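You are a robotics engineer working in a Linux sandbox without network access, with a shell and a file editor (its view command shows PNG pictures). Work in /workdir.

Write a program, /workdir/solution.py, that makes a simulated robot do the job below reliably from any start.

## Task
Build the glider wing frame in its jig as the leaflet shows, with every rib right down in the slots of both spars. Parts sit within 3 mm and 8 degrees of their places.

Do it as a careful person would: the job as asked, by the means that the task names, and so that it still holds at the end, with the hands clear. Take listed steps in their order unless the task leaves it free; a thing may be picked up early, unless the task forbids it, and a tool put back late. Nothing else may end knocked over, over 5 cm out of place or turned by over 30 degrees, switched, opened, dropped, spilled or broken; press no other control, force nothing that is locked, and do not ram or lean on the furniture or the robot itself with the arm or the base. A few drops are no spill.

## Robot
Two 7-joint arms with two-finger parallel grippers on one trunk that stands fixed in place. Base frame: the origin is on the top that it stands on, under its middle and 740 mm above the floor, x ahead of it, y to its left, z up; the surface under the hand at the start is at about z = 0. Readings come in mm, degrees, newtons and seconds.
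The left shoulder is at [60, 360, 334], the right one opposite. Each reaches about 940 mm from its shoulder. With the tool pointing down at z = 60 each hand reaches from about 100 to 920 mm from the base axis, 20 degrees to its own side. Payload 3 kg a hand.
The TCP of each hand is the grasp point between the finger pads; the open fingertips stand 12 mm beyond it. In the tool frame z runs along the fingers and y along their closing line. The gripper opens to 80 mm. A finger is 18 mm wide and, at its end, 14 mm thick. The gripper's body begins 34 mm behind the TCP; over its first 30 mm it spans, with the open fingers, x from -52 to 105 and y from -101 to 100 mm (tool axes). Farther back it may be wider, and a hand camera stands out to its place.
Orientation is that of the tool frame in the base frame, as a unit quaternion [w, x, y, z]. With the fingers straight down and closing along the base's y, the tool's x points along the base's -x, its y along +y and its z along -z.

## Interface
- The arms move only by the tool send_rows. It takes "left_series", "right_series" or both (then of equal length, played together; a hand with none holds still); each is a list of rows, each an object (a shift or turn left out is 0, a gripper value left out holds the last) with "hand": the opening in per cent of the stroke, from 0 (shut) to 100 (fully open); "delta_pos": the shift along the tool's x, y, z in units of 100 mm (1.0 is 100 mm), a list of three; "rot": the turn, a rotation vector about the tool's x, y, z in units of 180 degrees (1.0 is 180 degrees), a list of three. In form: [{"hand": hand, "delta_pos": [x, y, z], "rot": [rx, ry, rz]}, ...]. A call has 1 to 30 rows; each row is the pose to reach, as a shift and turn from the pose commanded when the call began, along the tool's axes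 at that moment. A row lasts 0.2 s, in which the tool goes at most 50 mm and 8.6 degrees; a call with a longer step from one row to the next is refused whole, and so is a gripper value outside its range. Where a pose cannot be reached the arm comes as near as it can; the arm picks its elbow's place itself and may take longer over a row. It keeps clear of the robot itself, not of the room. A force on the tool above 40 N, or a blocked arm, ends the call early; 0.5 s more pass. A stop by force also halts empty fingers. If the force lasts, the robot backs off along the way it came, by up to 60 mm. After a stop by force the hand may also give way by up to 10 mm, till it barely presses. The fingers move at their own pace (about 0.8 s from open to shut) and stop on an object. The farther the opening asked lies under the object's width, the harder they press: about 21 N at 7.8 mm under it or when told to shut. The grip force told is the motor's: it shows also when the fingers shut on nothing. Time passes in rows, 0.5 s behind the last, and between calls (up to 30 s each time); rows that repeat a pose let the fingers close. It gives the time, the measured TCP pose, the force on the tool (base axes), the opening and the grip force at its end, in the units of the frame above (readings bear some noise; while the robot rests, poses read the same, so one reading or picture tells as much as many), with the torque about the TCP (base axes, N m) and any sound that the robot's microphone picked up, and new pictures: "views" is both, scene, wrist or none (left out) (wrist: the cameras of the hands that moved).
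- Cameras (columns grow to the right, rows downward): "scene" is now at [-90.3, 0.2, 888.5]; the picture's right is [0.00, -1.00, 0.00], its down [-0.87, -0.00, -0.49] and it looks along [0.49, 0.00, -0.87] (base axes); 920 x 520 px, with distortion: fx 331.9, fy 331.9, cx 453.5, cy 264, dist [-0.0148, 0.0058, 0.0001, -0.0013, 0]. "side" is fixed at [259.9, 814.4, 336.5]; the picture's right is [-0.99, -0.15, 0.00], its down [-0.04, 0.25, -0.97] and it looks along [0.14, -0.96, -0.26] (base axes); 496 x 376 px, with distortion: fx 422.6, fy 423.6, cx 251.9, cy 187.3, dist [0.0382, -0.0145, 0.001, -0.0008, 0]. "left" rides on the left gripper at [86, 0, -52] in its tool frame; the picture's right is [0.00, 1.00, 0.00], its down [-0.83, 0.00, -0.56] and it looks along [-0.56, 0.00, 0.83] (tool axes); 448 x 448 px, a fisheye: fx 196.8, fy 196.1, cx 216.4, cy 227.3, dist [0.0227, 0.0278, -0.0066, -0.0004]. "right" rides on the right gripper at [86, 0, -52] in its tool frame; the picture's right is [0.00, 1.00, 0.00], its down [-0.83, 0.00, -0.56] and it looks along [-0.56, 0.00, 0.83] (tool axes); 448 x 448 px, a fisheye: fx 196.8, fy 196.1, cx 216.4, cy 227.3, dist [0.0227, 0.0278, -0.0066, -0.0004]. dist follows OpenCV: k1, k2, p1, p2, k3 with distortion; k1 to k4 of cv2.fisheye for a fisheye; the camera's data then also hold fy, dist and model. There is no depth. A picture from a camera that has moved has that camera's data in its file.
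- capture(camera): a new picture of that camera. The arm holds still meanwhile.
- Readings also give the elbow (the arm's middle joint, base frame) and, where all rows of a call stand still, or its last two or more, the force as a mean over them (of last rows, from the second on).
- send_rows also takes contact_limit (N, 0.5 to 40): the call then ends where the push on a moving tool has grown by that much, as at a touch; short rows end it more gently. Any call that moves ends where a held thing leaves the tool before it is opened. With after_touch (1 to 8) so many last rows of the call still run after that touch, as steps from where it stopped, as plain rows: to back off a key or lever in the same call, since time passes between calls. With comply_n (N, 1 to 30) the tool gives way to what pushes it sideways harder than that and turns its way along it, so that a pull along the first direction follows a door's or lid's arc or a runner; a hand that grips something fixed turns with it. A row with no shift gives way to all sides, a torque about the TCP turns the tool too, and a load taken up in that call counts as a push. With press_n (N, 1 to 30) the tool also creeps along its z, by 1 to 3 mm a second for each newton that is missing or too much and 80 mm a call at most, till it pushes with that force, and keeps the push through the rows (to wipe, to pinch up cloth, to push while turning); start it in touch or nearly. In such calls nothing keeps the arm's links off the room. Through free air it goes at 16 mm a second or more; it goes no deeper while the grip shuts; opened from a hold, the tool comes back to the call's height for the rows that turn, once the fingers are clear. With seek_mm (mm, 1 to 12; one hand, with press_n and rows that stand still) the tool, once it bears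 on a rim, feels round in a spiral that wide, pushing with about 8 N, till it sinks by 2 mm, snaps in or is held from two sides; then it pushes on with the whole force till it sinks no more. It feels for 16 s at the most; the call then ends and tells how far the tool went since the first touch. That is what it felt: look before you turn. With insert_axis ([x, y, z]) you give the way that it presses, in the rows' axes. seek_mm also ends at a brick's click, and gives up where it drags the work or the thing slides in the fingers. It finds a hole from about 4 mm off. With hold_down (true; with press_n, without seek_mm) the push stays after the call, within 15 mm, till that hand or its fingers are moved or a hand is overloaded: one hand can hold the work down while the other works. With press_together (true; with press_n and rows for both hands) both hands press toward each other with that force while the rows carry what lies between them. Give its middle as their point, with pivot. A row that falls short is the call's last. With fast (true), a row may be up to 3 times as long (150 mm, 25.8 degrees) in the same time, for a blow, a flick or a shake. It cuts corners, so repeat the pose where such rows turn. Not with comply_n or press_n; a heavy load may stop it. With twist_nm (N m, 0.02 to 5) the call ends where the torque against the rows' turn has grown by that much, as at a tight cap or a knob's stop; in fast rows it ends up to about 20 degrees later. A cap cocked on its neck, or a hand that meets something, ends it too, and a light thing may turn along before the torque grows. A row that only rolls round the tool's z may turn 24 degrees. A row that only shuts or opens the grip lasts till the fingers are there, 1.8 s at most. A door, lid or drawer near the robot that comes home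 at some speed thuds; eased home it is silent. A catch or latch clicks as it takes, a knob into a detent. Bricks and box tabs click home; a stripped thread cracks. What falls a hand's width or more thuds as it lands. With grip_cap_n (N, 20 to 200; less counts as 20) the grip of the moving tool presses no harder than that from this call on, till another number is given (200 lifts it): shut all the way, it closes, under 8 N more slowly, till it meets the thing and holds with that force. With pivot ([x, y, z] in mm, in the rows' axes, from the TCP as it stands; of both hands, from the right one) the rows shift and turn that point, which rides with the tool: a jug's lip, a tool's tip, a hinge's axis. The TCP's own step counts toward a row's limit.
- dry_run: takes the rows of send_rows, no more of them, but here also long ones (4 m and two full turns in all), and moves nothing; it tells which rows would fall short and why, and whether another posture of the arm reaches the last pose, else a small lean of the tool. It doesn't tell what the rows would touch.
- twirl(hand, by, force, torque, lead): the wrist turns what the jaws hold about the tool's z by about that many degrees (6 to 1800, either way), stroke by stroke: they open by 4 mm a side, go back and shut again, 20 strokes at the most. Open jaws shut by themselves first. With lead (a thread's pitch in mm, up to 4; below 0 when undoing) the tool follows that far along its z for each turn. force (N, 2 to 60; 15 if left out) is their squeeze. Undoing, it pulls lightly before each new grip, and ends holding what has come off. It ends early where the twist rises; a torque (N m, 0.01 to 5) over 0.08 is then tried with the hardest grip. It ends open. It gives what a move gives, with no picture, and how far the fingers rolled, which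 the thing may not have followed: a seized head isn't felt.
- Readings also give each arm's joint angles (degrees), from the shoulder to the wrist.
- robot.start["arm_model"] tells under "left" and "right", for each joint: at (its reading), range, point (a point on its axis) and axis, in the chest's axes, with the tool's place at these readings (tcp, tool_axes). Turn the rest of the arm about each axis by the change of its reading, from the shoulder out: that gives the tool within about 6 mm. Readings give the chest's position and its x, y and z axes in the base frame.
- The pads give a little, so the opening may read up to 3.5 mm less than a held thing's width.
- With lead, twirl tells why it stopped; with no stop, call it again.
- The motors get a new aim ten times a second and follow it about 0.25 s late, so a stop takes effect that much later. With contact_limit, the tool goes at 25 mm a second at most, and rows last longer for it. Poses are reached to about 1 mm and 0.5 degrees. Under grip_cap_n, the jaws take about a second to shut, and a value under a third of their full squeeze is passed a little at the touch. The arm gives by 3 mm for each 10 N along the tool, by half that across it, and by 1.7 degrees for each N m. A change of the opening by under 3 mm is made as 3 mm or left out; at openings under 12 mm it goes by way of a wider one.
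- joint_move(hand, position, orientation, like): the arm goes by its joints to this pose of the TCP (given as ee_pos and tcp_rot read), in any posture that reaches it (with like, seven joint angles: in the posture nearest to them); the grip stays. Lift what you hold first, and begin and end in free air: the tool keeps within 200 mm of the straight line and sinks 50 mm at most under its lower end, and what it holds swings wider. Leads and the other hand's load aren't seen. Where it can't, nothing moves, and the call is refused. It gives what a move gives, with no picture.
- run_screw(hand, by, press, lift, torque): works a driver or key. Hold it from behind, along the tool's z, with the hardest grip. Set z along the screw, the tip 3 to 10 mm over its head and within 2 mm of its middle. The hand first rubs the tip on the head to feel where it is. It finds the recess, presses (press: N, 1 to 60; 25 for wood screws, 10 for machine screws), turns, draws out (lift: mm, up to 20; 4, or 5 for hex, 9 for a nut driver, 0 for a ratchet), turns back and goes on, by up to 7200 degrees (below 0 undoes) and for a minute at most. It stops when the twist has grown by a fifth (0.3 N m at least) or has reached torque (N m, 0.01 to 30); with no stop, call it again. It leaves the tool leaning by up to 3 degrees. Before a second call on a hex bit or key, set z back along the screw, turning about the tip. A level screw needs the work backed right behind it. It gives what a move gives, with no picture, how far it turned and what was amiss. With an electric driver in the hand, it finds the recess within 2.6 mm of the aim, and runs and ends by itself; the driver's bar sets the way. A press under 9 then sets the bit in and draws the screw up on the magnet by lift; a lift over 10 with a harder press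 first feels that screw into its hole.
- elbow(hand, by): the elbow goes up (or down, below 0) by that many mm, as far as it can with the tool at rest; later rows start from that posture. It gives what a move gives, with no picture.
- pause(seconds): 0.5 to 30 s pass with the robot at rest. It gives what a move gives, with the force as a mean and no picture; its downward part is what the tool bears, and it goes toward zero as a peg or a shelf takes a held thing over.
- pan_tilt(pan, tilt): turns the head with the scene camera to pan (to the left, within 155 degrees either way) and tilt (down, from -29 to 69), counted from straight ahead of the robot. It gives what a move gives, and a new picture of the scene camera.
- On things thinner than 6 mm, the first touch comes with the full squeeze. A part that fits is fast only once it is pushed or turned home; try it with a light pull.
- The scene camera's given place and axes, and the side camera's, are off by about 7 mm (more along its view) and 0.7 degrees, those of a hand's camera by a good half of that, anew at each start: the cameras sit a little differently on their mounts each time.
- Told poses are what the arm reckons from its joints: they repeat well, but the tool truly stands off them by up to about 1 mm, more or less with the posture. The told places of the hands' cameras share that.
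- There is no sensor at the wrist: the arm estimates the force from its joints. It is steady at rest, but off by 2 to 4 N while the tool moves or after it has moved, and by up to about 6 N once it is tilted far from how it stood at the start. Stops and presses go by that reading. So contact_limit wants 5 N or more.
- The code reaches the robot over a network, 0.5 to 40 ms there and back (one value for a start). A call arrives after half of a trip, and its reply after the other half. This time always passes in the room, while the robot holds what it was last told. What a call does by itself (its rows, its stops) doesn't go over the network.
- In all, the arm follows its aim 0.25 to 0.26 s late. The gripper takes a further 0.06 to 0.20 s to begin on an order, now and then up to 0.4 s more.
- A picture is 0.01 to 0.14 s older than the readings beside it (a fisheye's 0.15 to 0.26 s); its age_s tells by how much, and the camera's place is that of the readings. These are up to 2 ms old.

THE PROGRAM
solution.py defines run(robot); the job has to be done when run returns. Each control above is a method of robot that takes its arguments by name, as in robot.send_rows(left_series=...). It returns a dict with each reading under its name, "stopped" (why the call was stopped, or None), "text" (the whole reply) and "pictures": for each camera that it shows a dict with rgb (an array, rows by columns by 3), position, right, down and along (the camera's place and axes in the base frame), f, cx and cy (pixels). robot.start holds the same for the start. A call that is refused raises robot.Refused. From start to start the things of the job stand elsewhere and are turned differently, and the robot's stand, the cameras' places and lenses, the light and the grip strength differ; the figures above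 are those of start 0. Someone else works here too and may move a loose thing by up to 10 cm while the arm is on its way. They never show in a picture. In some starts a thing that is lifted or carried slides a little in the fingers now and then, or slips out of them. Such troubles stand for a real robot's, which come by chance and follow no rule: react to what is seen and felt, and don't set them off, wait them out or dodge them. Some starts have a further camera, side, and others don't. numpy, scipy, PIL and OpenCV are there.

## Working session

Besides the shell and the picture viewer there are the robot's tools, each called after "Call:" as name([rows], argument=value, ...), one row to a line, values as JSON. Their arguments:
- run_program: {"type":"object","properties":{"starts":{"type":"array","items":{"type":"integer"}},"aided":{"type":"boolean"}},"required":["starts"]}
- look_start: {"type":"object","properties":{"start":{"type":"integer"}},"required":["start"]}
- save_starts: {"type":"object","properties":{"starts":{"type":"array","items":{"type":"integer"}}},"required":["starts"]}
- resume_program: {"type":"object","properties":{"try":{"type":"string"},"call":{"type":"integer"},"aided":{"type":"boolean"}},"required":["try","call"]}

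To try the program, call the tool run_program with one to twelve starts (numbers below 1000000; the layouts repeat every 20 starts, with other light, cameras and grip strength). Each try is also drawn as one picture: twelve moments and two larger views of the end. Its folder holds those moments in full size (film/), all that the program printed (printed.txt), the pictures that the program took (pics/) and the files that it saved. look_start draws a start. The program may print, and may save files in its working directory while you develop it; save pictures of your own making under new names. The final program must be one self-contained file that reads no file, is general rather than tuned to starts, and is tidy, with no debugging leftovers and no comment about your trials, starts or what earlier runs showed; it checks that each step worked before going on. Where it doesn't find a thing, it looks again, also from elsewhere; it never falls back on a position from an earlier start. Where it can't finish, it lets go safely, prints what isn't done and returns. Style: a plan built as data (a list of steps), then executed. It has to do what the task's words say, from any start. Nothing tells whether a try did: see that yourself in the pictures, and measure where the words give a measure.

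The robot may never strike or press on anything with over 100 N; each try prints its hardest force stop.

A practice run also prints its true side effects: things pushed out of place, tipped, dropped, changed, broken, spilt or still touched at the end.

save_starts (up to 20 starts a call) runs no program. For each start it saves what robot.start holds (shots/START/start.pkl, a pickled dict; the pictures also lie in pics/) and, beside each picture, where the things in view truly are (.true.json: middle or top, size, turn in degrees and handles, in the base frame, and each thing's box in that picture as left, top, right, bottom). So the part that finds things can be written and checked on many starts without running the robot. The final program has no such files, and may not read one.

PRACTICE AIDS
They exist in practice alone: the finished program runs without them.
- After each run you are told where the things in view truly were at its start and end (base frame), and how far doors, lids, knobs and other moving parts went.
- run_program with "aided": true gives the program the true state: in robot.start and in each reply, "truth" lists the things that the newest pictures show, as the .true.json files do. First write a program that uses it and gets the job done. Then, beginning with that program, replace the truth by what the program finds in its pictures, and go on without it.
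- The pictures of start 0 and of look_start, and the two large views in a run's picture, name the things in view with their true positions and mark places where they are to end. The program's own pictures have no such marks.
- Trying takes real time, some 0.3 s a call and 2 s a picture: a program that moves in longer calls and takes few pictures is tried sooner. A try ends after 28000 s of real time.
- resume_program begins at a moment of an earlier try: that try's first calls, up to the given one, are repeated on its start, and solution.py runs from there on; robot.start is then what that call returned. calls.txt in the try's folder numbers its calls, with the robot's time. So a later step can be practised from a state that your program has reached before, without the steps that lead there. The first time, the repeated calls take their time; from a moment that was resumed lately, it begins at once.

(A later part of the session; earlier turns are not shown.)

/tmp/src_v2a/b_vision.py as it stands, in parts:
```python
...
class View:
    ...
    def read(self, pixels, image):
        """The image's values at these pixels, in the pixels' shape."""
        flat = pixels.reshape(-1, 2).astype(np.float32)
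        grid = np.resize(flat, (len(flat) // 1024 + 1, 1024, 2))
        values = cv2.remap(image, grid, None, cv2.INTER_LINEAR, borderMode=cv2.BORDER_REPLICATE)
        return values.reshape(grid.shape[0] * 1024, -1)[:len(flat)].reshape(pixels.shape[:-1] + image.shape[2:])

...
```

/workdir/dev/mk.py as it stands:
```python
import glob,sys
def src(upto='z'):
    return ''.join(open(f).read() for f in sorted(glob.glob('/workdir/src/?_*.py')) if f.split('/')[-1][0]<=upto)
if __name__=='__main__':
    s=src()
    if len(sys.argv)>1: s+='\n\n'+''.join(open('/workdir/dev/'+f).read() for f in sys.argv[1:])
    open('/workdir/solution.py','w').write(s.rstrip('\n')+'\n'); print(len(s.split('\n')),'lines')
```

```bash
cd /workdir && grep -vE "refine|lines|stock|grasp|leaflet " runs/075_start16/log.txt | cut -c1-260 | head -150
```

```text
   0.0 STEP find the jig call 0 cpu 1
   1.1 STEP draw the hands back call 1 cpu 1
   5.4 STEP feel the board's height with the left hand call 4 cpu 2
  21.6     press 346,-50 -> 0.6 | 11.9/-0 8.8/0 5.5/0 2.6/0 0.6/2 0.6/8 2.2/-0 | xy [-0.06  0.03]
  22.8   bias [ 0.   0.  -0.6] mount [ 85.6  -1.1 -52.4][-34.2   0.   90. ]
  22.8 STEP calibrate the left hand's camera call 15 cpu 2
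  37.8   bias [ 0.   0.  -0.6] mount [ 90.4  -0.3 -58.1][-34.4   0.4  90. ]
  46.0 STEP feel the board's height with the right hand call 31 cpu 3
  60.7     press 345,-56 -> -0.1 | 11.8/0 8.6/-0 5.4/-2 2.4/-2 -0.0/1 -0.1/7 -0.0/12 1.8/-2 | xy [ 0.2  -0.17]
  62.0   bias [0.  0.  0.1] mount [ 85.5   0.7 -51.7][-34.2   0.   89.9]
  62.0 STEP calibrate the right hand's camera call 43 cpu 3
  81.2   bias [1.07 0.07 0.1 ] mount [ 79.4   1.2 -51.2][-34.2   0.4  90. ]
  87.3 STEP calibrate the head's camera call 61 cpu 4
  89.6 STEP find the parts call 63 cpu 5
  91.8 STEP rear spar into the jig call 64 cpu 8
 115.0   took rear spar gap 4.1 slip [-0.51  0.    0.09  0.   -0.11  0.  ] call 74
 119.2   home [316.9 -55.9  22.9][  0.   -0.2 -90. ] gap 4.1 call 77
 128.1     press 317,-56 -> 0.1 | 10.7/-2 7.7/-1 5.0/-1 1.7/-2 0.1/2 0.1/10 0.1/12 0.8/-2 | xy [0.08 0.05]
 136.2   check rear spar off 0.7
 136.2 STEP main spar into the jig call 91 cpu 13
 160.1   took main spar gap 4.1 slip [-0.57  0.   -0.16  0.   -0.07  0.  ] call 103
 164.8   home [254.9 -55.7  29.2][  0.   -0.1 -90. ] gap 4.1 call 106
 173.5     press 255,-56 -> -0.1 | 12.2/0 7.9/-1 5.8/-1 3.3/0 0.0/2 0.0/10 -0.1/14 0.3/-0 | xy [ 0.08 -0.48]
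 181.6   check main spar off 0.4
 181.6 STEP right orange rib into both spars call 120 cpu 18
 206.6   took orange rib gap 5.4 slip [ 0.26  0.   -0.11  0.   -0.04  0.  ] call 134
 220.9     press 270,-97 -> 0.2 | 11.4/0 7.6/2 4.9/0 3.0/1 0.2/1 0.3/8 0.2/10 0.2/1 | xy [ 0.61 -0.23]
 222.1   level [ 3.2  0.  30.3][-0. 14. -0.]
 224.3   home [254.9 -97.5  39.5][ 0.  8. -0.] gap 5.4 call 149
 226.3   home [254.9 -85.3  39.5][0.1 8.  0. ] gap 5.4 call 151
 235.1     press 255,-85 -> 5.5 | 18.9/1 17.1/4 14.8/7 12.8/9 9.5/9 6.3/9 5.5/7 5.5/1 | xy [0.18 0.17]
 246.2     press 319,-80 -> 2.8 | 11.7/0 8.3/0 6.0/1 2.8/0 4.9/-1 | xy [0.2  1.04]
 258.7     press 252,-80 -> -0.0 | 5.7/0 4.2/3 0.7/3 0.3/8 0.2/15 -0.0/20 2.0/-1 | xy [0.2  0.31]
 271.7     press 319,-80 -> -0.2 | 3.4/-1 0.2/-1 -0.1/8 -0.2/14 -0.2/19 -0.2/21 1.4/0 | xy [ 0.3  -0.16]
 273.5 STEP left orange rib into both spars call 191 cpu 23
 300.0   took orange rib gap 5.4 slip [ 0.06  0.   -0.01  0.    0.02  0.  ] call 206
 313.4     press 270,-13 -> 4.7 | 11.1/1 8.3/0 5.8/1 5.5/6 4.7/8 5.4/2 | xy [0.74 0.34]
 314.5   level [ 3.   0.  34.6][-0. 14.  0.]
 316.7   home [252.1 -13.3  43.2][ 0.   8.  -0.3] gap 5.4 call 221
 318.8   home [252.3 -25.2  43.3][ 0.1  8.  -0.3] gap 5.4 call 223
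 329.8     press 252,-25 -> 7.4 | 18.5/-1 15.6/-0 13.1/3 11.1/5 8.4/3 7.4/12 7.4/17 7.4/22 7.4/25 7.5/1 | xy [ 0.43 -0.09]
 336.6     press 253,-26 -> 7.4 | 7.4/5 7.4/10 7.4/15 7.4/20 7.4/23 7.5/-0 | xy [0.3 0.1]
 343.5     press 253,-28 -> 7.4 | 7.4/3 7.4/8 7.4/13 7.4/18 7.4/23 7.6/-2 | xy [0.41 1.11]
 350.3     press 253,-29 -> 7.4 | 7.5/2 7.4/8 7.4/13 7.4/18 7.4/24 7.6/-1 | xy [0.41 2.11]
 357.3     press 253,-30 -> 7.4 | 7.5/2 7.5/8 7.5/13 7.5/21 7.4/23 7.6/-0 | xy [0.32 3.21]
 364.5     press 253,-31 -> 7.4 | 7.4/4 7.4/8 7.4/12 7.4/18 7.4/23 7.6/0 | xy [0.42 4.21]
 371.7     press 253,-33 -> 7.6 | 7.6/2 7.6/9 7.6/14 7.6/18 7.6/24 7.9/0 | xy [0.62 5.41]
 379.1     press 253,-34 -> 7.7 | 8.6/1 7.7/8 7.7/13 7.7/19 7.7/24 7.9/0 | xy [0.63 5.91]
 386.5     press 253,-35 -> 7.5 | 8.5/1 7.5/6 7.5/12 7.5/18 7.5/23 7.7/-0 | xy [0.73 7.01]
 395.1     press 253,-36 -> 7.5 | 8.8/1 7.6/4 7.5/10 7.5/15 7.5/21 7.5/24 7.7/-2 | xy [0.94 8.11]
 403.8     press 253,-37 -> 7.5 | 10.1/1 7.9/3 7.6/7 7.6/13 7.5/21 7.5/25 7.8/-1 | xy [1.04 9.21]
 410.8     press 253,-23 -> 7.4 | 7.4/3 7.4/9 7.4/13 7.4/20 7.4/25 7.4/-4 | xy [ 0.29 -1.89]
 417.8     press 253,-22 -> 7.4 | 7.4/2 7.4/8 7.4/14 7.4/19 7.4/24 7.4/-5 | xy [ 0.29 -2.89]
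 423.9     press 253,-20 -> 7.5 | 7.6/6 7.6/12 7.6/16 7.6/22 7.6/-3 | xy [ 0.28 -3.89]
 430.1     press 253,-19 -> 7.6 | 7.6/6 7.6/15 7.6/19 7.6/22 7.6/-2 | xy [ 0.28 -4.79]
 436.4     press 253,-18 -> 7.6 | 7.7/7 7.7/12 7.6/20 7.6/22 7.6/-4 | xy [ 0.18 -5.79]
 441.5    ## call 343 stopped in row 2 (right hand): the force on the tool passed its limit at 40 N (the readings are from after the stop); the commanded pose is now the measured one []
 442.2     press 253,-17 -> 7.6 | 7.6/7 7.6/15 7.6/20 7.9/-8 7.6/-8 | xy [-0.03 -7.19]
 447.0    ## call 349 stopped in row 2 (right hand): the force on the tool passed its limit at 41 N (the readings are from after the stop); the commanded pose is now the measured one []
 447.7     press 253,-16 -> 7.6 | 7.6/6 7.6/12 7.6/17 7.7/-7 7.6/-7 | xy [ 0.17 -8.19]
 451.9    ## call 354 stopped in row 2 (right hand): the force on the tool passed its limit at 42 N (the readings are from after the stop); the commanded pose is now the measured one []
 452.6     press 253,-14 -> 7.7 | 7.7/6 7.7/11 8.0/-9 7.6/-8 | xy [ 0.06 -9.29]
 455.2    ## call 357 stopped in row 2 (right hand): the force on the tool passed its limit at 42 N (the readings are from after the stop); the commanded pose is now the measured one []
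 455.9     press 253,-13 -> 7.7 | 7.7/-11 7.6/-10 | xy [  0.06 -10.39]
 462.0     press 253,-28 -> 7.7 | 7.7/5 7.7/11 7.7/16 7.7/25 8.4/1 | xy [0.31 1.21]
 470.0     press 253,-29 -> 7.7 | 7.7/2 7.7/10 7.7/14 7.7/20 7.7/22 7.7/28 8.5/1 | xy [0.41 2.41]
 478.1     press 253,-30 -> 7.6 | 7.8/1 7.7/6 7.7/14 7.7/20 7.7/21 7.6/28 8.6/-1 | xy [0.42 3.31]
 485.4     press 253,-31 -> 7.7 | 8.0/1 7.7/8 7.7/13 7.7/19 7.7/23 8.5/-0 | xy [0.42 4.31]
 492.6     press 253,-33 -> 7.8 | 9.2/1 7.8/6 7.8/12 7.8/18 7.8/23 8.7/-0 | xy [0.62 5.01]
 500.0     press 253,-34 -> 7.8 | 9.1/-1 7.8/5 7.8/9 7.8/15 7.8/24 8.5/-2 | xy [0.63 6.21]
 508.5     press 253,-35 -> 7.9 | 10.1/1 7.9/1 7.9/8 7.9/16 7.9/21 7.9/24 8.5/-2 | xy [0.83 7.11]
 509.9    !! moved wing rib [295.0, -85.0, 24.0] -90.0 -> [295.0, -86.0, 27.0] -90.0 1
 517.1     press 253,-36 -> 7.7 | 10.5/1 8.3/2 7.8/10 7.7/15 7.7/21 7.7/23 8.6/-0 | xy [0.94 8.31]
 526.0     press 253,-37 -> 7.9 | 10.9/1 9.9/2 8.0/7 7.9/14 7.9/20 7.9/24 8.8/-1 | xy [0.74 9.31]
 540.3     press 319,-20 -> 6.4 | 11.7/0 10.5/3 7.7/4 6.5/11 6.4/16 6.4/21 8.5/0 | xy [1.06 0.31]
 550.4     press 252,-20 -> 9.8 | 10.0/6 9.9/14 9.8/18 9.8/20 11.8/-4 | xy [0.46 0.18]
 560.4     press 319,-20 -> 6.6 | 7.1/3 6.8/13 6.7/16 6.6/22 9.1/-0 | xy [0.36 0.01]
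 571.6     press 252,-20 -> 9.8 | 10.2/2 10.0/10 9.9/17 9.8/24 9.8/29 12.2/-0 | xy [ 0.16 -0.12]
 583.1     press 319,-20 -> 6.6 | 7.1/0 6.8/8 6.7/16 6.7/23 6.6/28 8.0/-1 | xy [ 0.06 -0.09]
 594.3     press 252,-20 -> 9.7 | 10.1/1 9.9/9 9.8/17 9.7/26 9.7/32 11.3/-0 | xy [0.26 0.18]
 607.4     press 319,-20 -> 6.6 | 7.2/1 6.9/9 6.7/16 6.7/23 6.6/31 6.6/33 8.4/-1 | xy [0.06 0.21]
 613.4 TROUBLE the orange rib is not in its seat
 617.4 STEP left orange rib into both spars call 496 cpu 30
 626.1     make_out v [27, 28] [(0.78, [292.0, -25.0, 33.0], 3), (0.53, [290.0, -33.0, 22.0], 115), (0.46, [293.0, -23.0, 28.0], 51), (0.45, [291.0, -27.0, 26.0], 53), (0.42, [294.0, -22.0, 22.0], 115), (0.32, [262.0, -31.0, 24.0], 123)]
 641.0     make_out v [27, 28, 29, 30] [(0.79, [292.0, -25.0, 33.0], 3), (0.51, [290.0, -33.0, 22.0], 112), (0.46, [290.0, -18.0, 22.0], 109), (0.44, [293.0, -23.0, 27.0], 51), (0.44, [290.0, -28.0, 27.0], 53), (0.32, [272.0, -29.0, 22.0], 124)]
 641.0   LOCATE orange rib near [291. -24.  24.] (array([291.9, -25.2,  32.8]), '[251.2 -25.3  19.4][0.  2.8 0.2]', 'true', ([291.0, -26.0, 33.0], -90.0, 2)) call 504
 668.0    !! moved rear spar [317.0, -56.0, 18.0] -90.0 -> [317.0, -55.0, 29.0] -90.0 3
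 668.0    !! moved wing rib [295.0, -86.0, 27.0] -90.0 -> [295.0, -85.0, 37.0] -90.0 2
 669.2    !! moved rear spar [317.0, -55.0, 29.0] -90.0 -> [317.0, -55.0, 59.0] -90.0 3
 669.2    !! moved wing rib [295.0, -85.0, 37.0] -90.0 -> [295.0, -85.0, 67.0] -90.0 2
 669.2   took orange rib gap 5.4 slip [-0.33  0.   -0.26  0.    0.05  0.  ] call 513
 669.9    !! moved rear spar [317.0, -55.0, 59.0] -90.0 -> [330.0, -43.0, 57.0] -90.0 6
 669.9    !! moved wing rib [295.0, -85.0, 67.0] -90.0 -> [308.0, -74.0, 65.0] -90.0 4
 671.2    !! moved rear spar [330.0, -43.0, 57.0] -90.0 -> [331.0, -43.0, 35.0] -90.0 6
 671.2    !! moved wing rib [308.0, -74.0, 65.0] -90.0 -> [309.0, -73.0, 43.0] -90.0 4
 672.2    !! moved rear spar [331.0, -43.0, 35.0] -90.0 -> [329.0, -43.0, 32.0] -90.0 6
 673.1    !! moved rear spar [329.0, -43.0, 32.0] -90.0 -> [330.0, -42.0, 29.0] -90.0 6
 673.1    !! moved wing rib [309.0, -73.0, 43.0] -90.0 -> [309.0, -72.0, 38.0] -90.0 4
 674.0    !! moved rear spar [330.0, -42.0, 29.0] -90.0 -> [330.0, -43.0, 26.0] -90.0 6
 674.0    !! moved wing rib [309.0, -72.0, 38.0] -90.0 -> [309.0, -73.0, 35.0] -90.0 4
 674.9    !! moved wing rib [309.0, -73.0, 35.0] -90.0 -> [308.0, -73.0, 32.0] -90.0 4
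 675.8    !! moved rear spar [330.0, -43.0, 26.0] -90.0 -> [330.0, -43.0, 21.0] -90.0 6
 676.8    !! moved wing rib [308.0, -73.0, 32.0] -90.0 -> [307.0, -73.0, 28.0] -90.0 2
 677.7    !! moved rear spar [330.0, -43.0, 21.0] -90.0 -> [330.0, -43.0, 17.0] -90.0 5
 678.4     press 271,-13 -> -5.2 | 11.3/2 8.6/0 5.6/1 2.9/0 0.1/0 -2.7/2 -5.2/2 -5.2/2 | xy [0.27 0.08]
 679.3    !! moved rear spar [330.0, -43.0, 17.0] -90.0 -> [331.0, -43.0, 36.0] -90.0 6
 679.3    !! moved wing rib [307.0, -73.0, 28.0] -90.0 -> [309.0, -73.0, 44.0] -91.0 4
 679.3   level [ 4.3 -0.  25.1][-0. 14. -0.]
 680.7    !! moved rear spar [331.0, -43.0, 36.0] -90.0 -> [322.0, -43.0, 38.0] -90.0 6
 680.7    !! moved wing rib [309.0, -73.0, 44.0] -91.0 -> [298.0, -73.0, 43.0] -90.0 10
 681.6   home [261.3 -13.6  34.9][-0.   8.  -0.3] gap 5.4 call 526
 682.9    !! moved rear spar [322.0, -43.0, 38.0] -90.0 -> [327.0, -56.0, 37.0] -90.0 7
 682.9    !! moved wing rib [298.0, -73.0, 43.0] -90.0 -> [303.0, -86.0, 43.0] -90.0 10
 683.8   home [261.6 -25.3  34.9][-0.1  7.9 -0.3] gap 5.4 call 528
 685.1    !! moved rear spar [327.0, -56.0, 37.0] -90.0 -> [327.0, -56.0, 31.0] -90.0 7
 685.1    !! moved wing rib [303.0, -86.0, 43.0] -90.0 -> [303.0, -86.0, 39.0] -90.0 10
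 686.9    !! moved wing rib [303.0, -86.0, 39.0] -90.0 -> [305.0, -86.0, 35.0] -91.0 5
 691.0     press 262,-25 -> 18.4 | 18.9/0 18.7/8 18.6/13 18.4/20 18.4/25 18.7/2 | xy [ 0.85 -0.5 ]
 692.5    !! moved rear spar [327.0, -56.0, 31.0] -90.0 -> [327.0, -55.0, 49.0] -91.0 7
 692.5    !! moved wing rib [305.0, -86.0, 35.0] -91.0 -> [303.0, -85.0, 53.0] -91.0 5
 693.5    !! moved rear spar [327.0, -55.0, 49.0] -91.0 -> [333.0, -43.0, 49.0] -91.0 7
 693.5    !! moved wing rib [303.0, -85.0, 53.0] -91.0 -> [312.0, -74.0, 57.0] -91.0 6
 694.8    !! moved rear spar [333.0, -43.0, 49.0] -91.0 -> [333.0, -43.0, 28.0] -91.0 7
 694.8    !! moved wing rib [312.0, -74.0, 57.0] -91.0 -> [312.0, -73.0, 37.0] -91.0 6
 696.6    !! moved rear spar [333.0, -43.0, 28.0] -91.0 -> [333.0, -43.0, 24.0] -91.0 5
 696.6    !! moved wing rib [312.0, -73.0, 37.0] -91.0 -> [311.0, -73.0, 32.0] -91.0 5
 697.6    !! moved rear spar [333.0, -43.0, 24.0] -91.0 -> [334.0, -43.0, 21.0] -91.0 3
 698.5    !! moved wing rib [311.0, -73.0, 32.0] -91.0 -> [311.0, -73.0, 28.0] -90.0 3
 699.4    !! moved rear spar [334.0, -43.0, 21.0] -91.0 -> [334.0, -43.0, 16.0] -91.0 1
 700.3    !! moved wing rib [311.0, -73.0, 28.0] -90.0 -> [313.0, -73.0, 26.0] -90.0 3
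 704.9     press 275,-13 -> -3.4 | 11.4/-0 8.9/1 5.6/2 2.8/-0 0.3/2 -0.9/6 -1.1/6 -2.0/7 -3.0/8 -3.4/12 -2.7/3 | xy [ 0.31 -0.29]
 706.0    !! moved rear spar [334.0, -43.0, 16.0] -91.0 -> [335.0, -43.0, 35.0] -91.0 3
 706.0    !! moved wing rib [313.0, -73.0, 26.0] -90.0 -> [313.0, -73.0, 44.0] -90.0 1
 706.0   level [ 8.8  0.1 21.7][-0.1 13.9 -0.1]
 707.2    !! moved rear spar [335.0, -43.0, 35.0] -91.0 -> [327.0, -43.0, 37.0] -90.0 9
 707.2    !! moved wing rib [313.0, -73.0, 44.0] -90.0 -> [304.0, -73.0, 42.0] -91.0 12
 708.2   home [265.4 -13.6  31.9][-0.1  7.9 -0.4] gap 5.4 call 552
 709.4    !! moved rear spar [327.0, -43.0, 37.0] -90.0 -> [331.0, -55.0, 38.0] -90.0 9
 709.4    !! moved wing rib [304.0, -73.0, 42.0] -91.0 -> [307.0, -85.0, 42.0] -91.0 12
 710.3   home [265.  -25.   31.9][-0.1  7.9 -0.4] gap 5.4 call 554
 711.8    !! moved rear spar [331.0, -55.0, 38.0] -90.0 -> [330.0, -55.0, 32.0] -90.0 9
 711.8    !! moved wing rib [307.0, -85.0, 42.0] -91.0 -> [306.0, -85.0, 37.0] -90.0 9
 712.7    !! moved rear spar [330.0, -55.0, 32.0] -90.0 -> [330.0, -55.0, 29.0] -90.0 7
 712.7    !! moved wing rib [306.0, -85.0, 37.0] -90.0 -> [307.0, -85.0, 34.0] -90.0 8
 715.4    !! moved rear spar [330.0, -55.0, 29.0] -90.0 -> [330.0, -55.0, 26.0] -90.0 6
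 718.6     press 264,-25 -> 16.5 | 19.0/-0 17.0/1 16.8/7 16.6/14 16.5/22 16.5/24 16.9/0 | xy [ 0.26 -0.43]
 725.6     press 264,-25 -> 16.5 | 16.8/3 16.7/12 16.6/19 16.5/26 16.5/31 16.9/-1 | xy [ 0.56 -0.43]
 731.5     press 264,-25 -> 16.6 | 16.8/8 16.7/15 16.6/19 16.7/24 17.0/0 | xy [ 0.4 -0.2]
 732.6    !! moved rear spar [330.0, -55.0, 26.0] -90.0 -> [330.0, -52.0, 26.0] -90.0 6
 732.6    !! moved wing rib [307.0, -85.0, 34.0] -90.0 -> [307.0, -83.0, 32.0] -91.0 6
```

View /workdir/runs/075_start16/film.png

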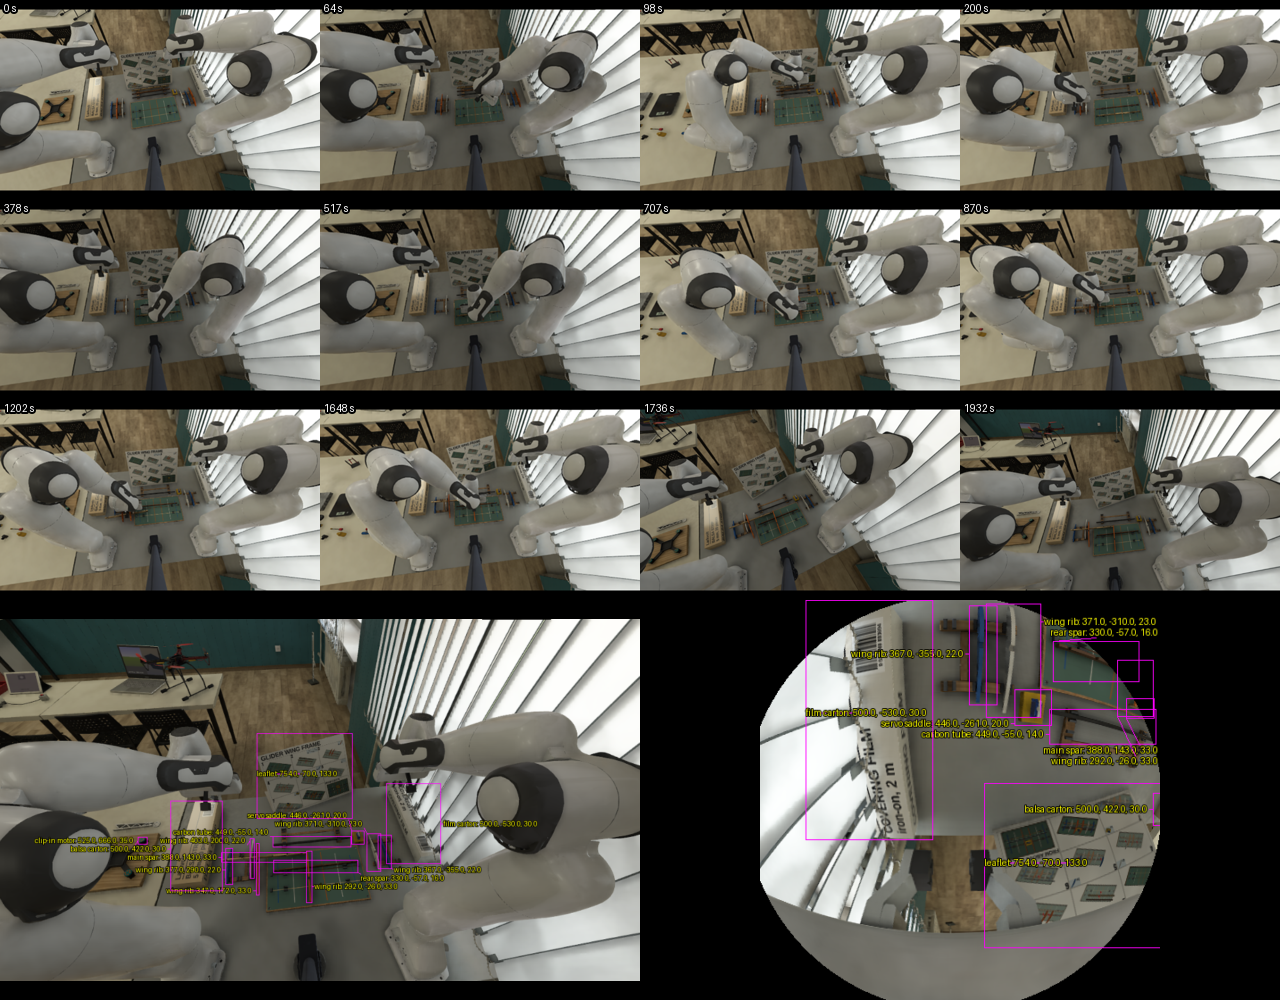

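```bash
cd /workdir && sed -n '/STEP left orange rib into both spars call 191/,/press 253,-26/p' runs/075_start16/log.txt | cut -c1-240; ls runs/075_start16/pics | head -60; cat dev/viz.py | head -60; cat dev/res.py
```

```text
 273.5 STEP left orange rib into both spars call 191 cpu 23
 284.1     refine orange rib v [22] [ 334.9 -399.7    8.5][ 0.  0. -0.] step [-0.11  0.04  0.03  0.02  0.03 -0.04] share 0.85
 284.1     refine orange rib v [22] [ 408.4 -397.7    8.8][   0.    -0.  -177.1] step [ 0.15 -0.56  0.45  0.02 -0.02  0.57] share 0.43
 284.1     refine orange rib v [22] [ 334.9 -399.7    8.4][ 0.  0. -0.] step [-0.06  0.39  0.56  0.    0.03 -0.04] share 0.85
 284.1     refine orange rib v [22] [ 405.6 -401.6    4.6][   0.     0.  -177.9] step [ 0.45  0.48 -0.03  0.01  0.    0.12] share 0.39
 284.1     refine orange rib v [22] [ 408.5 -396.8    3.2][   0.1   -0.  -170.4] step [-0.36 -0.25 -0.34  0.08 -0.    0.56] share 0.49
 284.1     refine orange rib v [22] [ 333.7 -407.3   -4. ][-0.   0.   2.7] step [ 0.07  0.09  0.22 -0.03  0.   -0.34] share 0.39
 284.1     refine orange rib v [22] [ 334.9 -399.7    8.5][ 0.  0. -0.] step [-0.24 -0.52 -0.67  0.01  0.02 -0.03] share 0.86
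 284.1     refine orange rib v [22] [ 397.5 -400.3    6.9][  -0.    -0.  -178.8] step [ 0.31 -0.05  0.53 -0.02 -0.    0.  ] share 0.38
 284.1     refine orange rib v [22] [ 334.9 -399.7    8.4][ 0.  0. -0.] step [-0.1   0.14  0.34  0.01  0.03 -0.04] share 0.84
 284.1     refine orange rib v [22] [ 414.6 -398.    15.8][   0.    -0.  -176.2] step [-0.09 -0.16  0.38  0.02 -0.01 -0.04] share 0.34
 284.1     grasp ('[ 338.4 -399.7   38.5][ 0. 14. -0.]', 20)
 293.1     refine orange rib v [23] [ 334.9 -399.9    8.5][-0.1  0.  -0.2] step [ 0.02 -0.01 -0.   -0.08  0.01  0.03] share 0.95
 293.1     grasp ('[ 338.4 -399.9   38.5][-0.  14.  -0.2]', 20)
 300.0   took orange rib gap 5.4 slip [ 0.06  0.   -0.01  0.    0.02  0.  ] call 206
 313.4     press 270,-13 -> 4.7 | 11.1/1 8.3/0 5.8/1 5.5/6 4.7/8 5.4/2 | xy [0.74 0.34]
 314.5   level [ 3.   0.  34.6][-0. 14.  0.]
 316.7     refine orange rib v [24] [258.  -12.9  37.3][-0.  -5.7 -0. ] step [ 0.44 -0.03  0.04 -0.02  0.    0.09] share 0.58
 316.7     refine frame v [24] [255.5 -55.3   8.8][ 0.   0.  -0.2] step [ 0.49 -0.01 -0.2  -0.    0.    0.01] share 0.80
 316.7   home [252.1 -13.3  43.2][ 0.   8.  -0.3] gap 5.4 call 221
 318.8     refine orange rib v [25] [255.2 -25.4  37.1][-0.1 -5.7 -0. ] step [ 0.   -0.    0.03 -0.03  0.   -0.01] share 0.60
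 318.8     refine frame v [25] [255.6 -55.3   8.9][ 0.   0.  -0.2] step [ 0.6   0.06 -0.13 -0.    0.   -0.01] share 0.78
 318.8   home [252.3 -25.2  43.3][ 0.1  8.  -0.3] gap 5.4 call 223
 329.8     press 252,-25 -> 7.4 | 18.5/-1 15.6/-0 13.1/3 11.1/5 8.4/3 7.4/12 7.4/17 7.4/22 7.4/25 7.5/1 | xy [ 0.43 -0.09]
 336.6     press 253,-26 -> 7.4 | 7.4/5 7.4/10 7.4/15 7.4/20 7.4/23 7.5/-0 | xy [0.3 0.1]
000_left.json
000_left.png
000_right.json
000_right.png
000_scene.json
000_scene.png
000_side.json
000_side.png
001_scene.json
001_scene.png
004_scene.json
004_scene.png
022_left.json
022_left.png
025_left.json
025_left.png
028_left.json
028_left.png
031_left.json
031_left.png
057_right.json
057_right.png
062_right.json
062_right.png
067_right.json
067_right.png
071_right.json
071_right.png
076_scene.json
076_scene.png
077_scene.json
077_scene.png
078_scene.json
078_scene.png
081_left.json
081_left.png
085_left.json
085_left.png
095_left.json
095_left.png
1020_left.json
1020_left.png
1022_left.json
1022_left.png
1024_left.json
1024_left.png
1026_left.json
1026_left.png
1029_left.json
1029_left.png
1053_left.json
1053_left.png
1055_left.json
1055_left.png
111_left.json
111_left.png
116_left.json
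116_left.png
1187_scene.json
1187_scene.png
import sys; sys.path.insert(0,'/workdir/dev')
from lib0 import *
from PIL import Image
def top(cam,x0,x1,y0,y1,z,s=4,grid=10,gain=1.0):
    """x up, y left"""
    im=ortho(cam,(x1,y1,z),(0,-1,0),(-1,0,0),y1-y0,x1-x0,s)
    im=np.clip(im*gain,0,255).astype(np.uint8)
    for x in range(int(np.ceil(x0/grid))*grid,int(x1)+1,grid):
        v=int(round((x1-x)*s)); cv2.line(im,(0,v),(8,v),(255,255,0),1); cv2.putText(im,str(x),(10,v+4),0,0.35,(255,255,0),1)
    for y in range(int(np.ceil(y0/grid))*grid,int(y1)+1,grid):
        u=int(round((y1-y)*s)); cv2.line(im,(u,0),(u,8),(255,255,0),1); cv2.putText(im,str(y),(u-14,20),0,0.35,(255,255,0),1)
    return im
def plane(cam,axis,val,a0,a1,z0,z1,s=5,grid=10,gain=1.0):
    """vertical plane; axis 0: x=val, horizontal y (left=+); axis 1: y=val, horizontal x"""
    if axis==0: im=ortho(cam,(val,a1,z1),(0,-1,0),(0,0,-1),a1-a0,z1-z0,s); U=lambda a:(a1-a)*s
    else: im=ortho(cam,(a0,val,z1),(1,0,0),(0,0,-1),a1-a0,z1-z0,s); U=lambda a:(a-a0)*s
    im=np.clip(im*gain,0,255).astype(np.uint8)
    for z in range(int(np.ceil(z0/5))*5,int(z1)+1,5):
        v=int(round((z1-z)*s)); cv2.line(im,(0,v),(8,v),(255,255,0),1); cv2.putText(im,str(z),(10,v+4),0,0.35,(255,255,0),1)
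    for a in range(int(np.ceil(a0/grid))*grid,int(a1)+1,grid):
        u=int(round(U(a))); cv2.line(im,(u,0),(u,8),(255,255,0),1); cv2.putText(im,str(a),(u-14,20),0,0.35,(255,255,0),1)
    return im
def up(cam,k=2,gain=1.0,flip=True):
    im=cam['rgb'][::-1,::-1] if flip else cam['rgb']
    return np.clip(cv2.resize(im,None,fx=k,fy=k,interpolation=cv2.INTER_CUBIC)*gain,0,255).astype(np.uint8)
def grid(rows):
    rs=[]
    for r in rows:
        h=max(i.shape[0] for i in r); rs.append(np.hstack([np.pad(i,((0,h-i.shape[0]),(0,2),(0,0))) for i in r]))
    w=max(r.shape[1] for r in rs)
    return np.vstack([np.pad(r,((0,2),(0,w-r.shape[1]),(0,0))) for r in rs])
def save(rows,name='z.png'): Image.fromarray(grid(rows)).save('/workdir/'+name)
def load(run,name='pics.pkl'):
    import glob
    return pickle.load(open(glob.glob(f'/workdir/runs/{run}*/{name}')[0],'rb'))
# python dev/res.py RUN CALL [STEPS]: dev build that resumes at the step begun at this call
import sys,glob,pickle,subprocess
subprocess.run(['python','/workdir/dev/mk.py','log.py'])
S=pickle.load(open(glob.glob(f'/workdir/runs/{sys.argv[1]}*/dev.pkl')[0],'rb'))['states'][int(sys.argv[2])]
if int(sys.argv[1][:3])<66: S['seated']=[i+2 for i in S['seated']]
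if len(sys.argv)>3: S['steps']=int(sys.argv[3])
open('/workdir/solution.py','a').write('\n_restore(%r)\n'%S+''.join(open('/workdir/dev/'+f).read() for f in sys.argv[4:])); print(S['name'])
```

```bash
cd /workdir && grep -h -B1 "  level" runs/0[5-7]*/log.txt | grep -v "^--" | paste - - | awk '{print}' | sed -E 's/ +/ /g' | awk -F'->' '{split($2,a," "); if (a[1]>1.2 || a[1]<-1.2) print}' | cut -c1-220 | head -60; echo; grep -h "  level" runs/0[5-7]*/log.txt | wc -l
```

```text
 590.2 !! moved rear spar [317.0, -55.0, 16.0] -90.0 -> [317.0, -55.0, 16.0] -90.0 0	 590.2 level [ 3.6 0. 30.4][-0. 14.1 0. ]
 193.1 press 270,-97 -> 1.6 | 9.4/2 7.1/1 5.4/2 3.7/5 1.9/6 1.6/6 1.6/10 1.6/1 | xy [ 1.23 -0.36]	 194.2 level [ 3.6 -0. 31.4][ 0. 14. 0.]
 574.8 !! moved rear spar [317.0, -105.0, 16.0] -90.0 -> [317.0, -105.0, 16.0] -90.0 0	 574.8 level [ 2.9 0. 32.9][-0. 14.2 0. ]
 659.2 press 271,107 -> -1.3 | 10.4/0 8.1/1 4.9/1 2.5/1 -0.2/2 -1.2/7 -1.3/9 -1.1/2 | xy [ 0.26 -0.16]	 660.2 level [ 4.2 -0. 28.4][-0. 13.9 -0. ]
 279.6 press 270,-13 -> 1.5 | 10.7/1 8.0/-0 4.7/-0 1.6/0 1.5/9 1.5/1 | xy [0.54 0.1 ]	 280.5 level [ 3.6 0. 31.4][-0. 14.4 0. ]
 713.3 press 271,107 -> -1.5 | 11.6/0 8.7/0 6.0/-1 2.6/-1 -0.4/0 -1.4/6 -1.5/7 -1.5/9 -0.6/-1 | xy [0.4 0.19]	 714.4 level [ 3. -0. 28.3][ 0. 14. -0.]
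1288.3 !! moved rear spar [317.0, -55.0, 16.0] -90.0 -> [317.0, -55.0, 16.0] -90.0 0	1288.3 level [ 4.1 0. 30.8][ 0. 13.7 -0. ]
 384.9 press 270,-207 -> 1.3 | 11.9/0 8.9/0 5.1/0 4.0/3 3.5/6 2.6/7 1.8/7 1.4/8 1.3/11 2.1/0 | xy [-0.26 -0.09]	 385.9 level [ 2.8 0. 31.5][-0. 13.9 -0. ]
 510.1 !! moved rear spar [317.0, -55.0, 16.0] -90.0 -> [317.0, -55.0, 16.0] -90.0 0	 510.1 level [ 3.5 0. 30.9][ 0. 14.1 -0. ]
 470.3 press 270,-3 -> 1.3 | 11.4/0 8.5/-1 5.4/-1 4.6/4 2.7/5 1.3/6 1.3/8 2.5/-1 | xy [-0.34 -0.09]	 471.4 level [ 2.8 0. 31.2][ 0. 13.9 0. ]
 534.4 !! moved rear spar [317.0, -55.0, 16.0] -90.0 -> [317.0, -55.0, 16.0] -90.0 0	 534.4 level [ 3.4 0. 32.1][-0. 14.3 -0. ]
 743.6 press 271,106 -> -1.3 | 10.8/-0 8.1/-0 4.3/1 1.7/-1 -1.1/1 -1.3/8 -1.1/1 | xy [0.66 0.1 ]	 744.7 level [ 3.8 -0. 28.8][-0. 14.2 0. ]
 179.3 press 271,-97 -> 11.4 | 11.4/4 11.4/9 11.4/2 | xy [0.27 0.15]	 180.5 level [ 2.6 0. 41. ][-0. 14.2 -0. ]
 372.7 press 271,-157 -> -2.4 | 11.5/-0 7.8/0 5.4/-0 2.0/-0 -0.8/-1 -2.4/2 -2.4/8 -1.4/-2 | xy [ 0.5 -0.28]	 373.9 level [ 4. -0. 28.][ 0. 14.1 0. ]
 217.5 press 269,-97 -> 1.9 | 10.2/-0 7.7/1 5.8/3 4.0/5 3.6/5 2.2/7 1.9/8 1.9/1 | xy [0.55 0.15]	 218.5 level [ 2.9 0. 31.9][-0. 13.8 -0. ]
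 826.2 !! moved wing rib [304.0, -13.0, 45.0] -90.0 -> [305.0, -13.0, 47.0] -89.0 1	 826.2 level [ 5. -0.4 30.5][ 0.2 14. 0.1]
 313.4 press 270,-13 -> 4.7 | 11.1/1 8.3/0 5.8/1 5.5/6 4.7/8 5.4/2 | xy [0.74 0.34]	 314.5 level [ 3. 0. 34.6][-0. 14. 0.]
 679.3 !! moved wing rib [307.0, -73.0, 28.0] -90.0 -> [309.0, -73.0, 44.0] -91.0 4	 679.3 level [ 4.3 -0. 25.1][-0. 14. -0.]
 706.0 !! moved wing rib [313.0, -73.0, 26.0] -90.0 -> [313.0, -73.0, 44.0] -90.0 1	 706.0 level [ 8.8 0.1 21.7][-0.1 13.9 -0.1]
 762.1 !! moved wing rib [317.0, -74.0, 28.0] -91.0 -> [316.0, -73.0, 44.0] -91.0 1	 762.1 level [12.1 0.2 22.2][-0.1 13.9 -0.1]
1581.2 !! moved wing rib [350.0, 173.0, 39.0] 90.0 -> [347.0, 174.0, 33.0] 90.0 10	1581.2 level [ 3.7 -0. 25.4][-0. 14.1 -0. ]
 308.8 !! moved rear spar [317.0, -55.0, 16.0] -90.0 -> [317.0, -55.0, 16.0] -90.0 0	 308.8 level [ 3.4 0. 30.8][ 0. 14. 0.]

168
```

```bash
cd /workdir && cat > dev/t55.py <<'E'
import glob,re
n=0
for f in sorted(glob.glob('runs/0[4-7]*/log.txt')):
    L=open(f).read().split('\n')
    i=0
    while i<len(L):
        if '  level' in L[i]:
            seq=[];j=i+1; homes=[]
            while j<len(L) and 'level' not in L[j] and 'STEP' not in L[j] and 'TROUBLE' not in L[j]:
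                m=re.search(r'press (\d+),(-?\d+) -> (-?[\d.]+) \| (.*) \| xy \[(.*)\]',L[j])
                if '  home' in L[j]: homes.append(re.search(r'\[ *([\d.]+) +(-?[\d.]+)',L[j]).groups())
                if m:
                    if int(m[1])>265: break
                    seq.append((int(m[2]),float(m[3]),float(m[5].split()[-1]) if m[5].strip() else 0))
                j+=1
            n+=1
            if len(seq)>1 or (seq and seq[0][1]>6.8):
                y0=float(homes[-1][1])
                print(f[5:17],homes[-1][0],' '.join('%+d(%+.1f):%.1f'%(y-round(y0),y-y0+d,h) for y,h,d in seq[:16]))
        i+=1
print(n)
E
python dev/t55.py
```

```text
043_start22/ 256.7 +0(+0.1):12.9 -1(-1.1):11.8 -1(-0.9):11.1 -1(-0.9):9.3 -2(-1.8):9.3 +2(+1.0):8.6 +3(+1.8):4.2
043_start25/ 257.7 +0(+0.2):13.5 +1(+1.6):9.0 +1(+1.3):8.5 -2(+0.5):4.8
043_start27/ 255.4 +0(-0.1):9.5 -1(-1.0):4.9
043_start27/ 257. +0(+0.2):9.4 +0(+0.1):9.4 -2(-0.3):9.3 -4(-1.5):9.3 -5(-1.9):9.2 -6(-2.2):9.5 -7(-3.9):9.7 +3(+1.2):9.2 +4(+1.8):9.1 +5(+2.9):6.0
051_start22/ 256. +0(-0.1):8.7 +0(-0.2):8.8 +2(+0.5):8.7 +3(+0.3):8.7 +5(+1.5):8.7 +6(+1.8):8.8 +7(+1.5):8.6 +8(+1.6):8.4 +9(+1.6):8.3 +11(+2.3):7.9 +12(+2.3):7.7 -3(-1.4):6.1
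051_start22/ 254.9 +0(+0.3):8.3 +0(-0.1):4.4
051_start26/ 254.9 +0(-0.1):9.0 +0(-0.4):3.8
051_start32/ 254.7 +0(+0.3):9.0 +1(+1.1):8.7 -2(-0.2):6.0
051_start8/l 262.7 +0(-0.4):11.4 +0(-0.4):11.4 +3(+1.6):11.5 +4(+2.1):11.3 +5(+2.2):11.4 +6(+2.4):11.2 +8(+3.3):11.5 +9(+3.6):11.4 +10(+3.5):11.7 +11(+3.3):11.7 +12(+3.4):11.6 -2(-0.5):11.2 -3(-0.6):11.2 -5(-1.7):11.3 -6(-1.9):11.2 -7(-1.2):11.2
053_start27/ 255. +0(+0.0):8.4 +0(-0.5):5.0
053_start34/ 257.3 +0(+0.1):8.8 +1(-0.1):4.2
053_start37/ 255.5 +0(+0.1):9.4 +0(+0.7):3.7
053_start37/ 256.9 +0(-0.2):9.9 -1(+0.3):3.7
053_start37/ 257.2 +0(+0.2):7.2 +0(-0.4):2.4
053_start43/ 257. +0(+0.7):8.3 +0(+0.1):2.6
053_start46/ 254.3 +0(+0.1):9.6 -1(-0.9):9.8 -3(-1.9):9.4 -4(-1.9):8.9 -5(-1.6):5.5
053_start46/ 256.3 +0(+0.0):9.1 +0(+0.3):9.0 -2(+0.2):8.9 -4(-0.5):9.2 -5(-0.8):9.4 -6(-1.1):9.5 -7(-1.1):9.6 -8(-4.4):9.9 +3(+2.8):3.6
053_start46/ 257.7 +0(+0.1):10.1 +0(+0.4):10.0 -2(-0.5):9.9 -4(-1.6):10.0 -5(-1.7):10.2 -6(-2.0):10.2 -7(-1.9):10.2 -8(-2.5):9.6 -10(-4.8):9.7 +3(+1.9):3.5
069_start67/ 256. +0(+0.5):9.1 +1(+0.8):5.2
069_start76/ 257.3 +0(-0.3):9.9 +0(-0.3):9.8 -2(-1.6):10.0 -3(-2.2):9.8 -5(-4.5):9.7 +3(+0.8):9.9 +4(+3.9):4.2
069_start76/ 258.9 +0(+0.2):10.6 +0(+0.6):10.5 -3(-1.2):10.6 +2(+2.5):5.2
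069_start76/ 257.5 +0(+0.2):14.0
069_start76/ 257.9 +0(+0.3):10.3 +0(+0.5):10.2 -2(+0.1):10.3 -4(-1.5):10.4 -5(-2.8):10.3 -6(-2.8):10.3 -7(-3.7):10.5 +3(+1.6):9.9 +4(+2.6):9.5 +5(+3.8):9.3 -2(+1.7):6.0
075_start16/ 252.3 +0(+0.1):7.4 -1(-0.7):7.4 -3(-1.7):7.4 -4(-1.7):7.4 -5(-1.6):7.4 -6(-1.6):7.4 -8(-2.4):7.6 -9(-2.9):7.7 -10(-2.8):7.5 -11(-2.7):7.5 -12(-2.6):7.5 +2(+0.3):7.4 +3(+0.3):7.4 +5(+1.3):7.5 +6(+1.4):7.6 +7(+1.4):7.6
075_start16/ 261.6 +0(-0.2):18.4
075_start16/ 265. +0(-0.4):16.5 +0(-0.4):16.5 +0(-0.2):16.6 +3(+2.9):16.5 -2(-2.4):16.5 +3(+3.0):16.6
075_start16/ 257.5 +0(-0.1):7.8 +0(+0.1):7.8 +2(+2.1):7.7 +3(+3.2):7.7 -3(-2.7):7.6 -4(-3.7):7.7 +2(+2.1):7.6 +3(+3.1):7.5
075_start76/ 256.7 +0(+0.6):9.7 +0(-0.1):5.4
214
```

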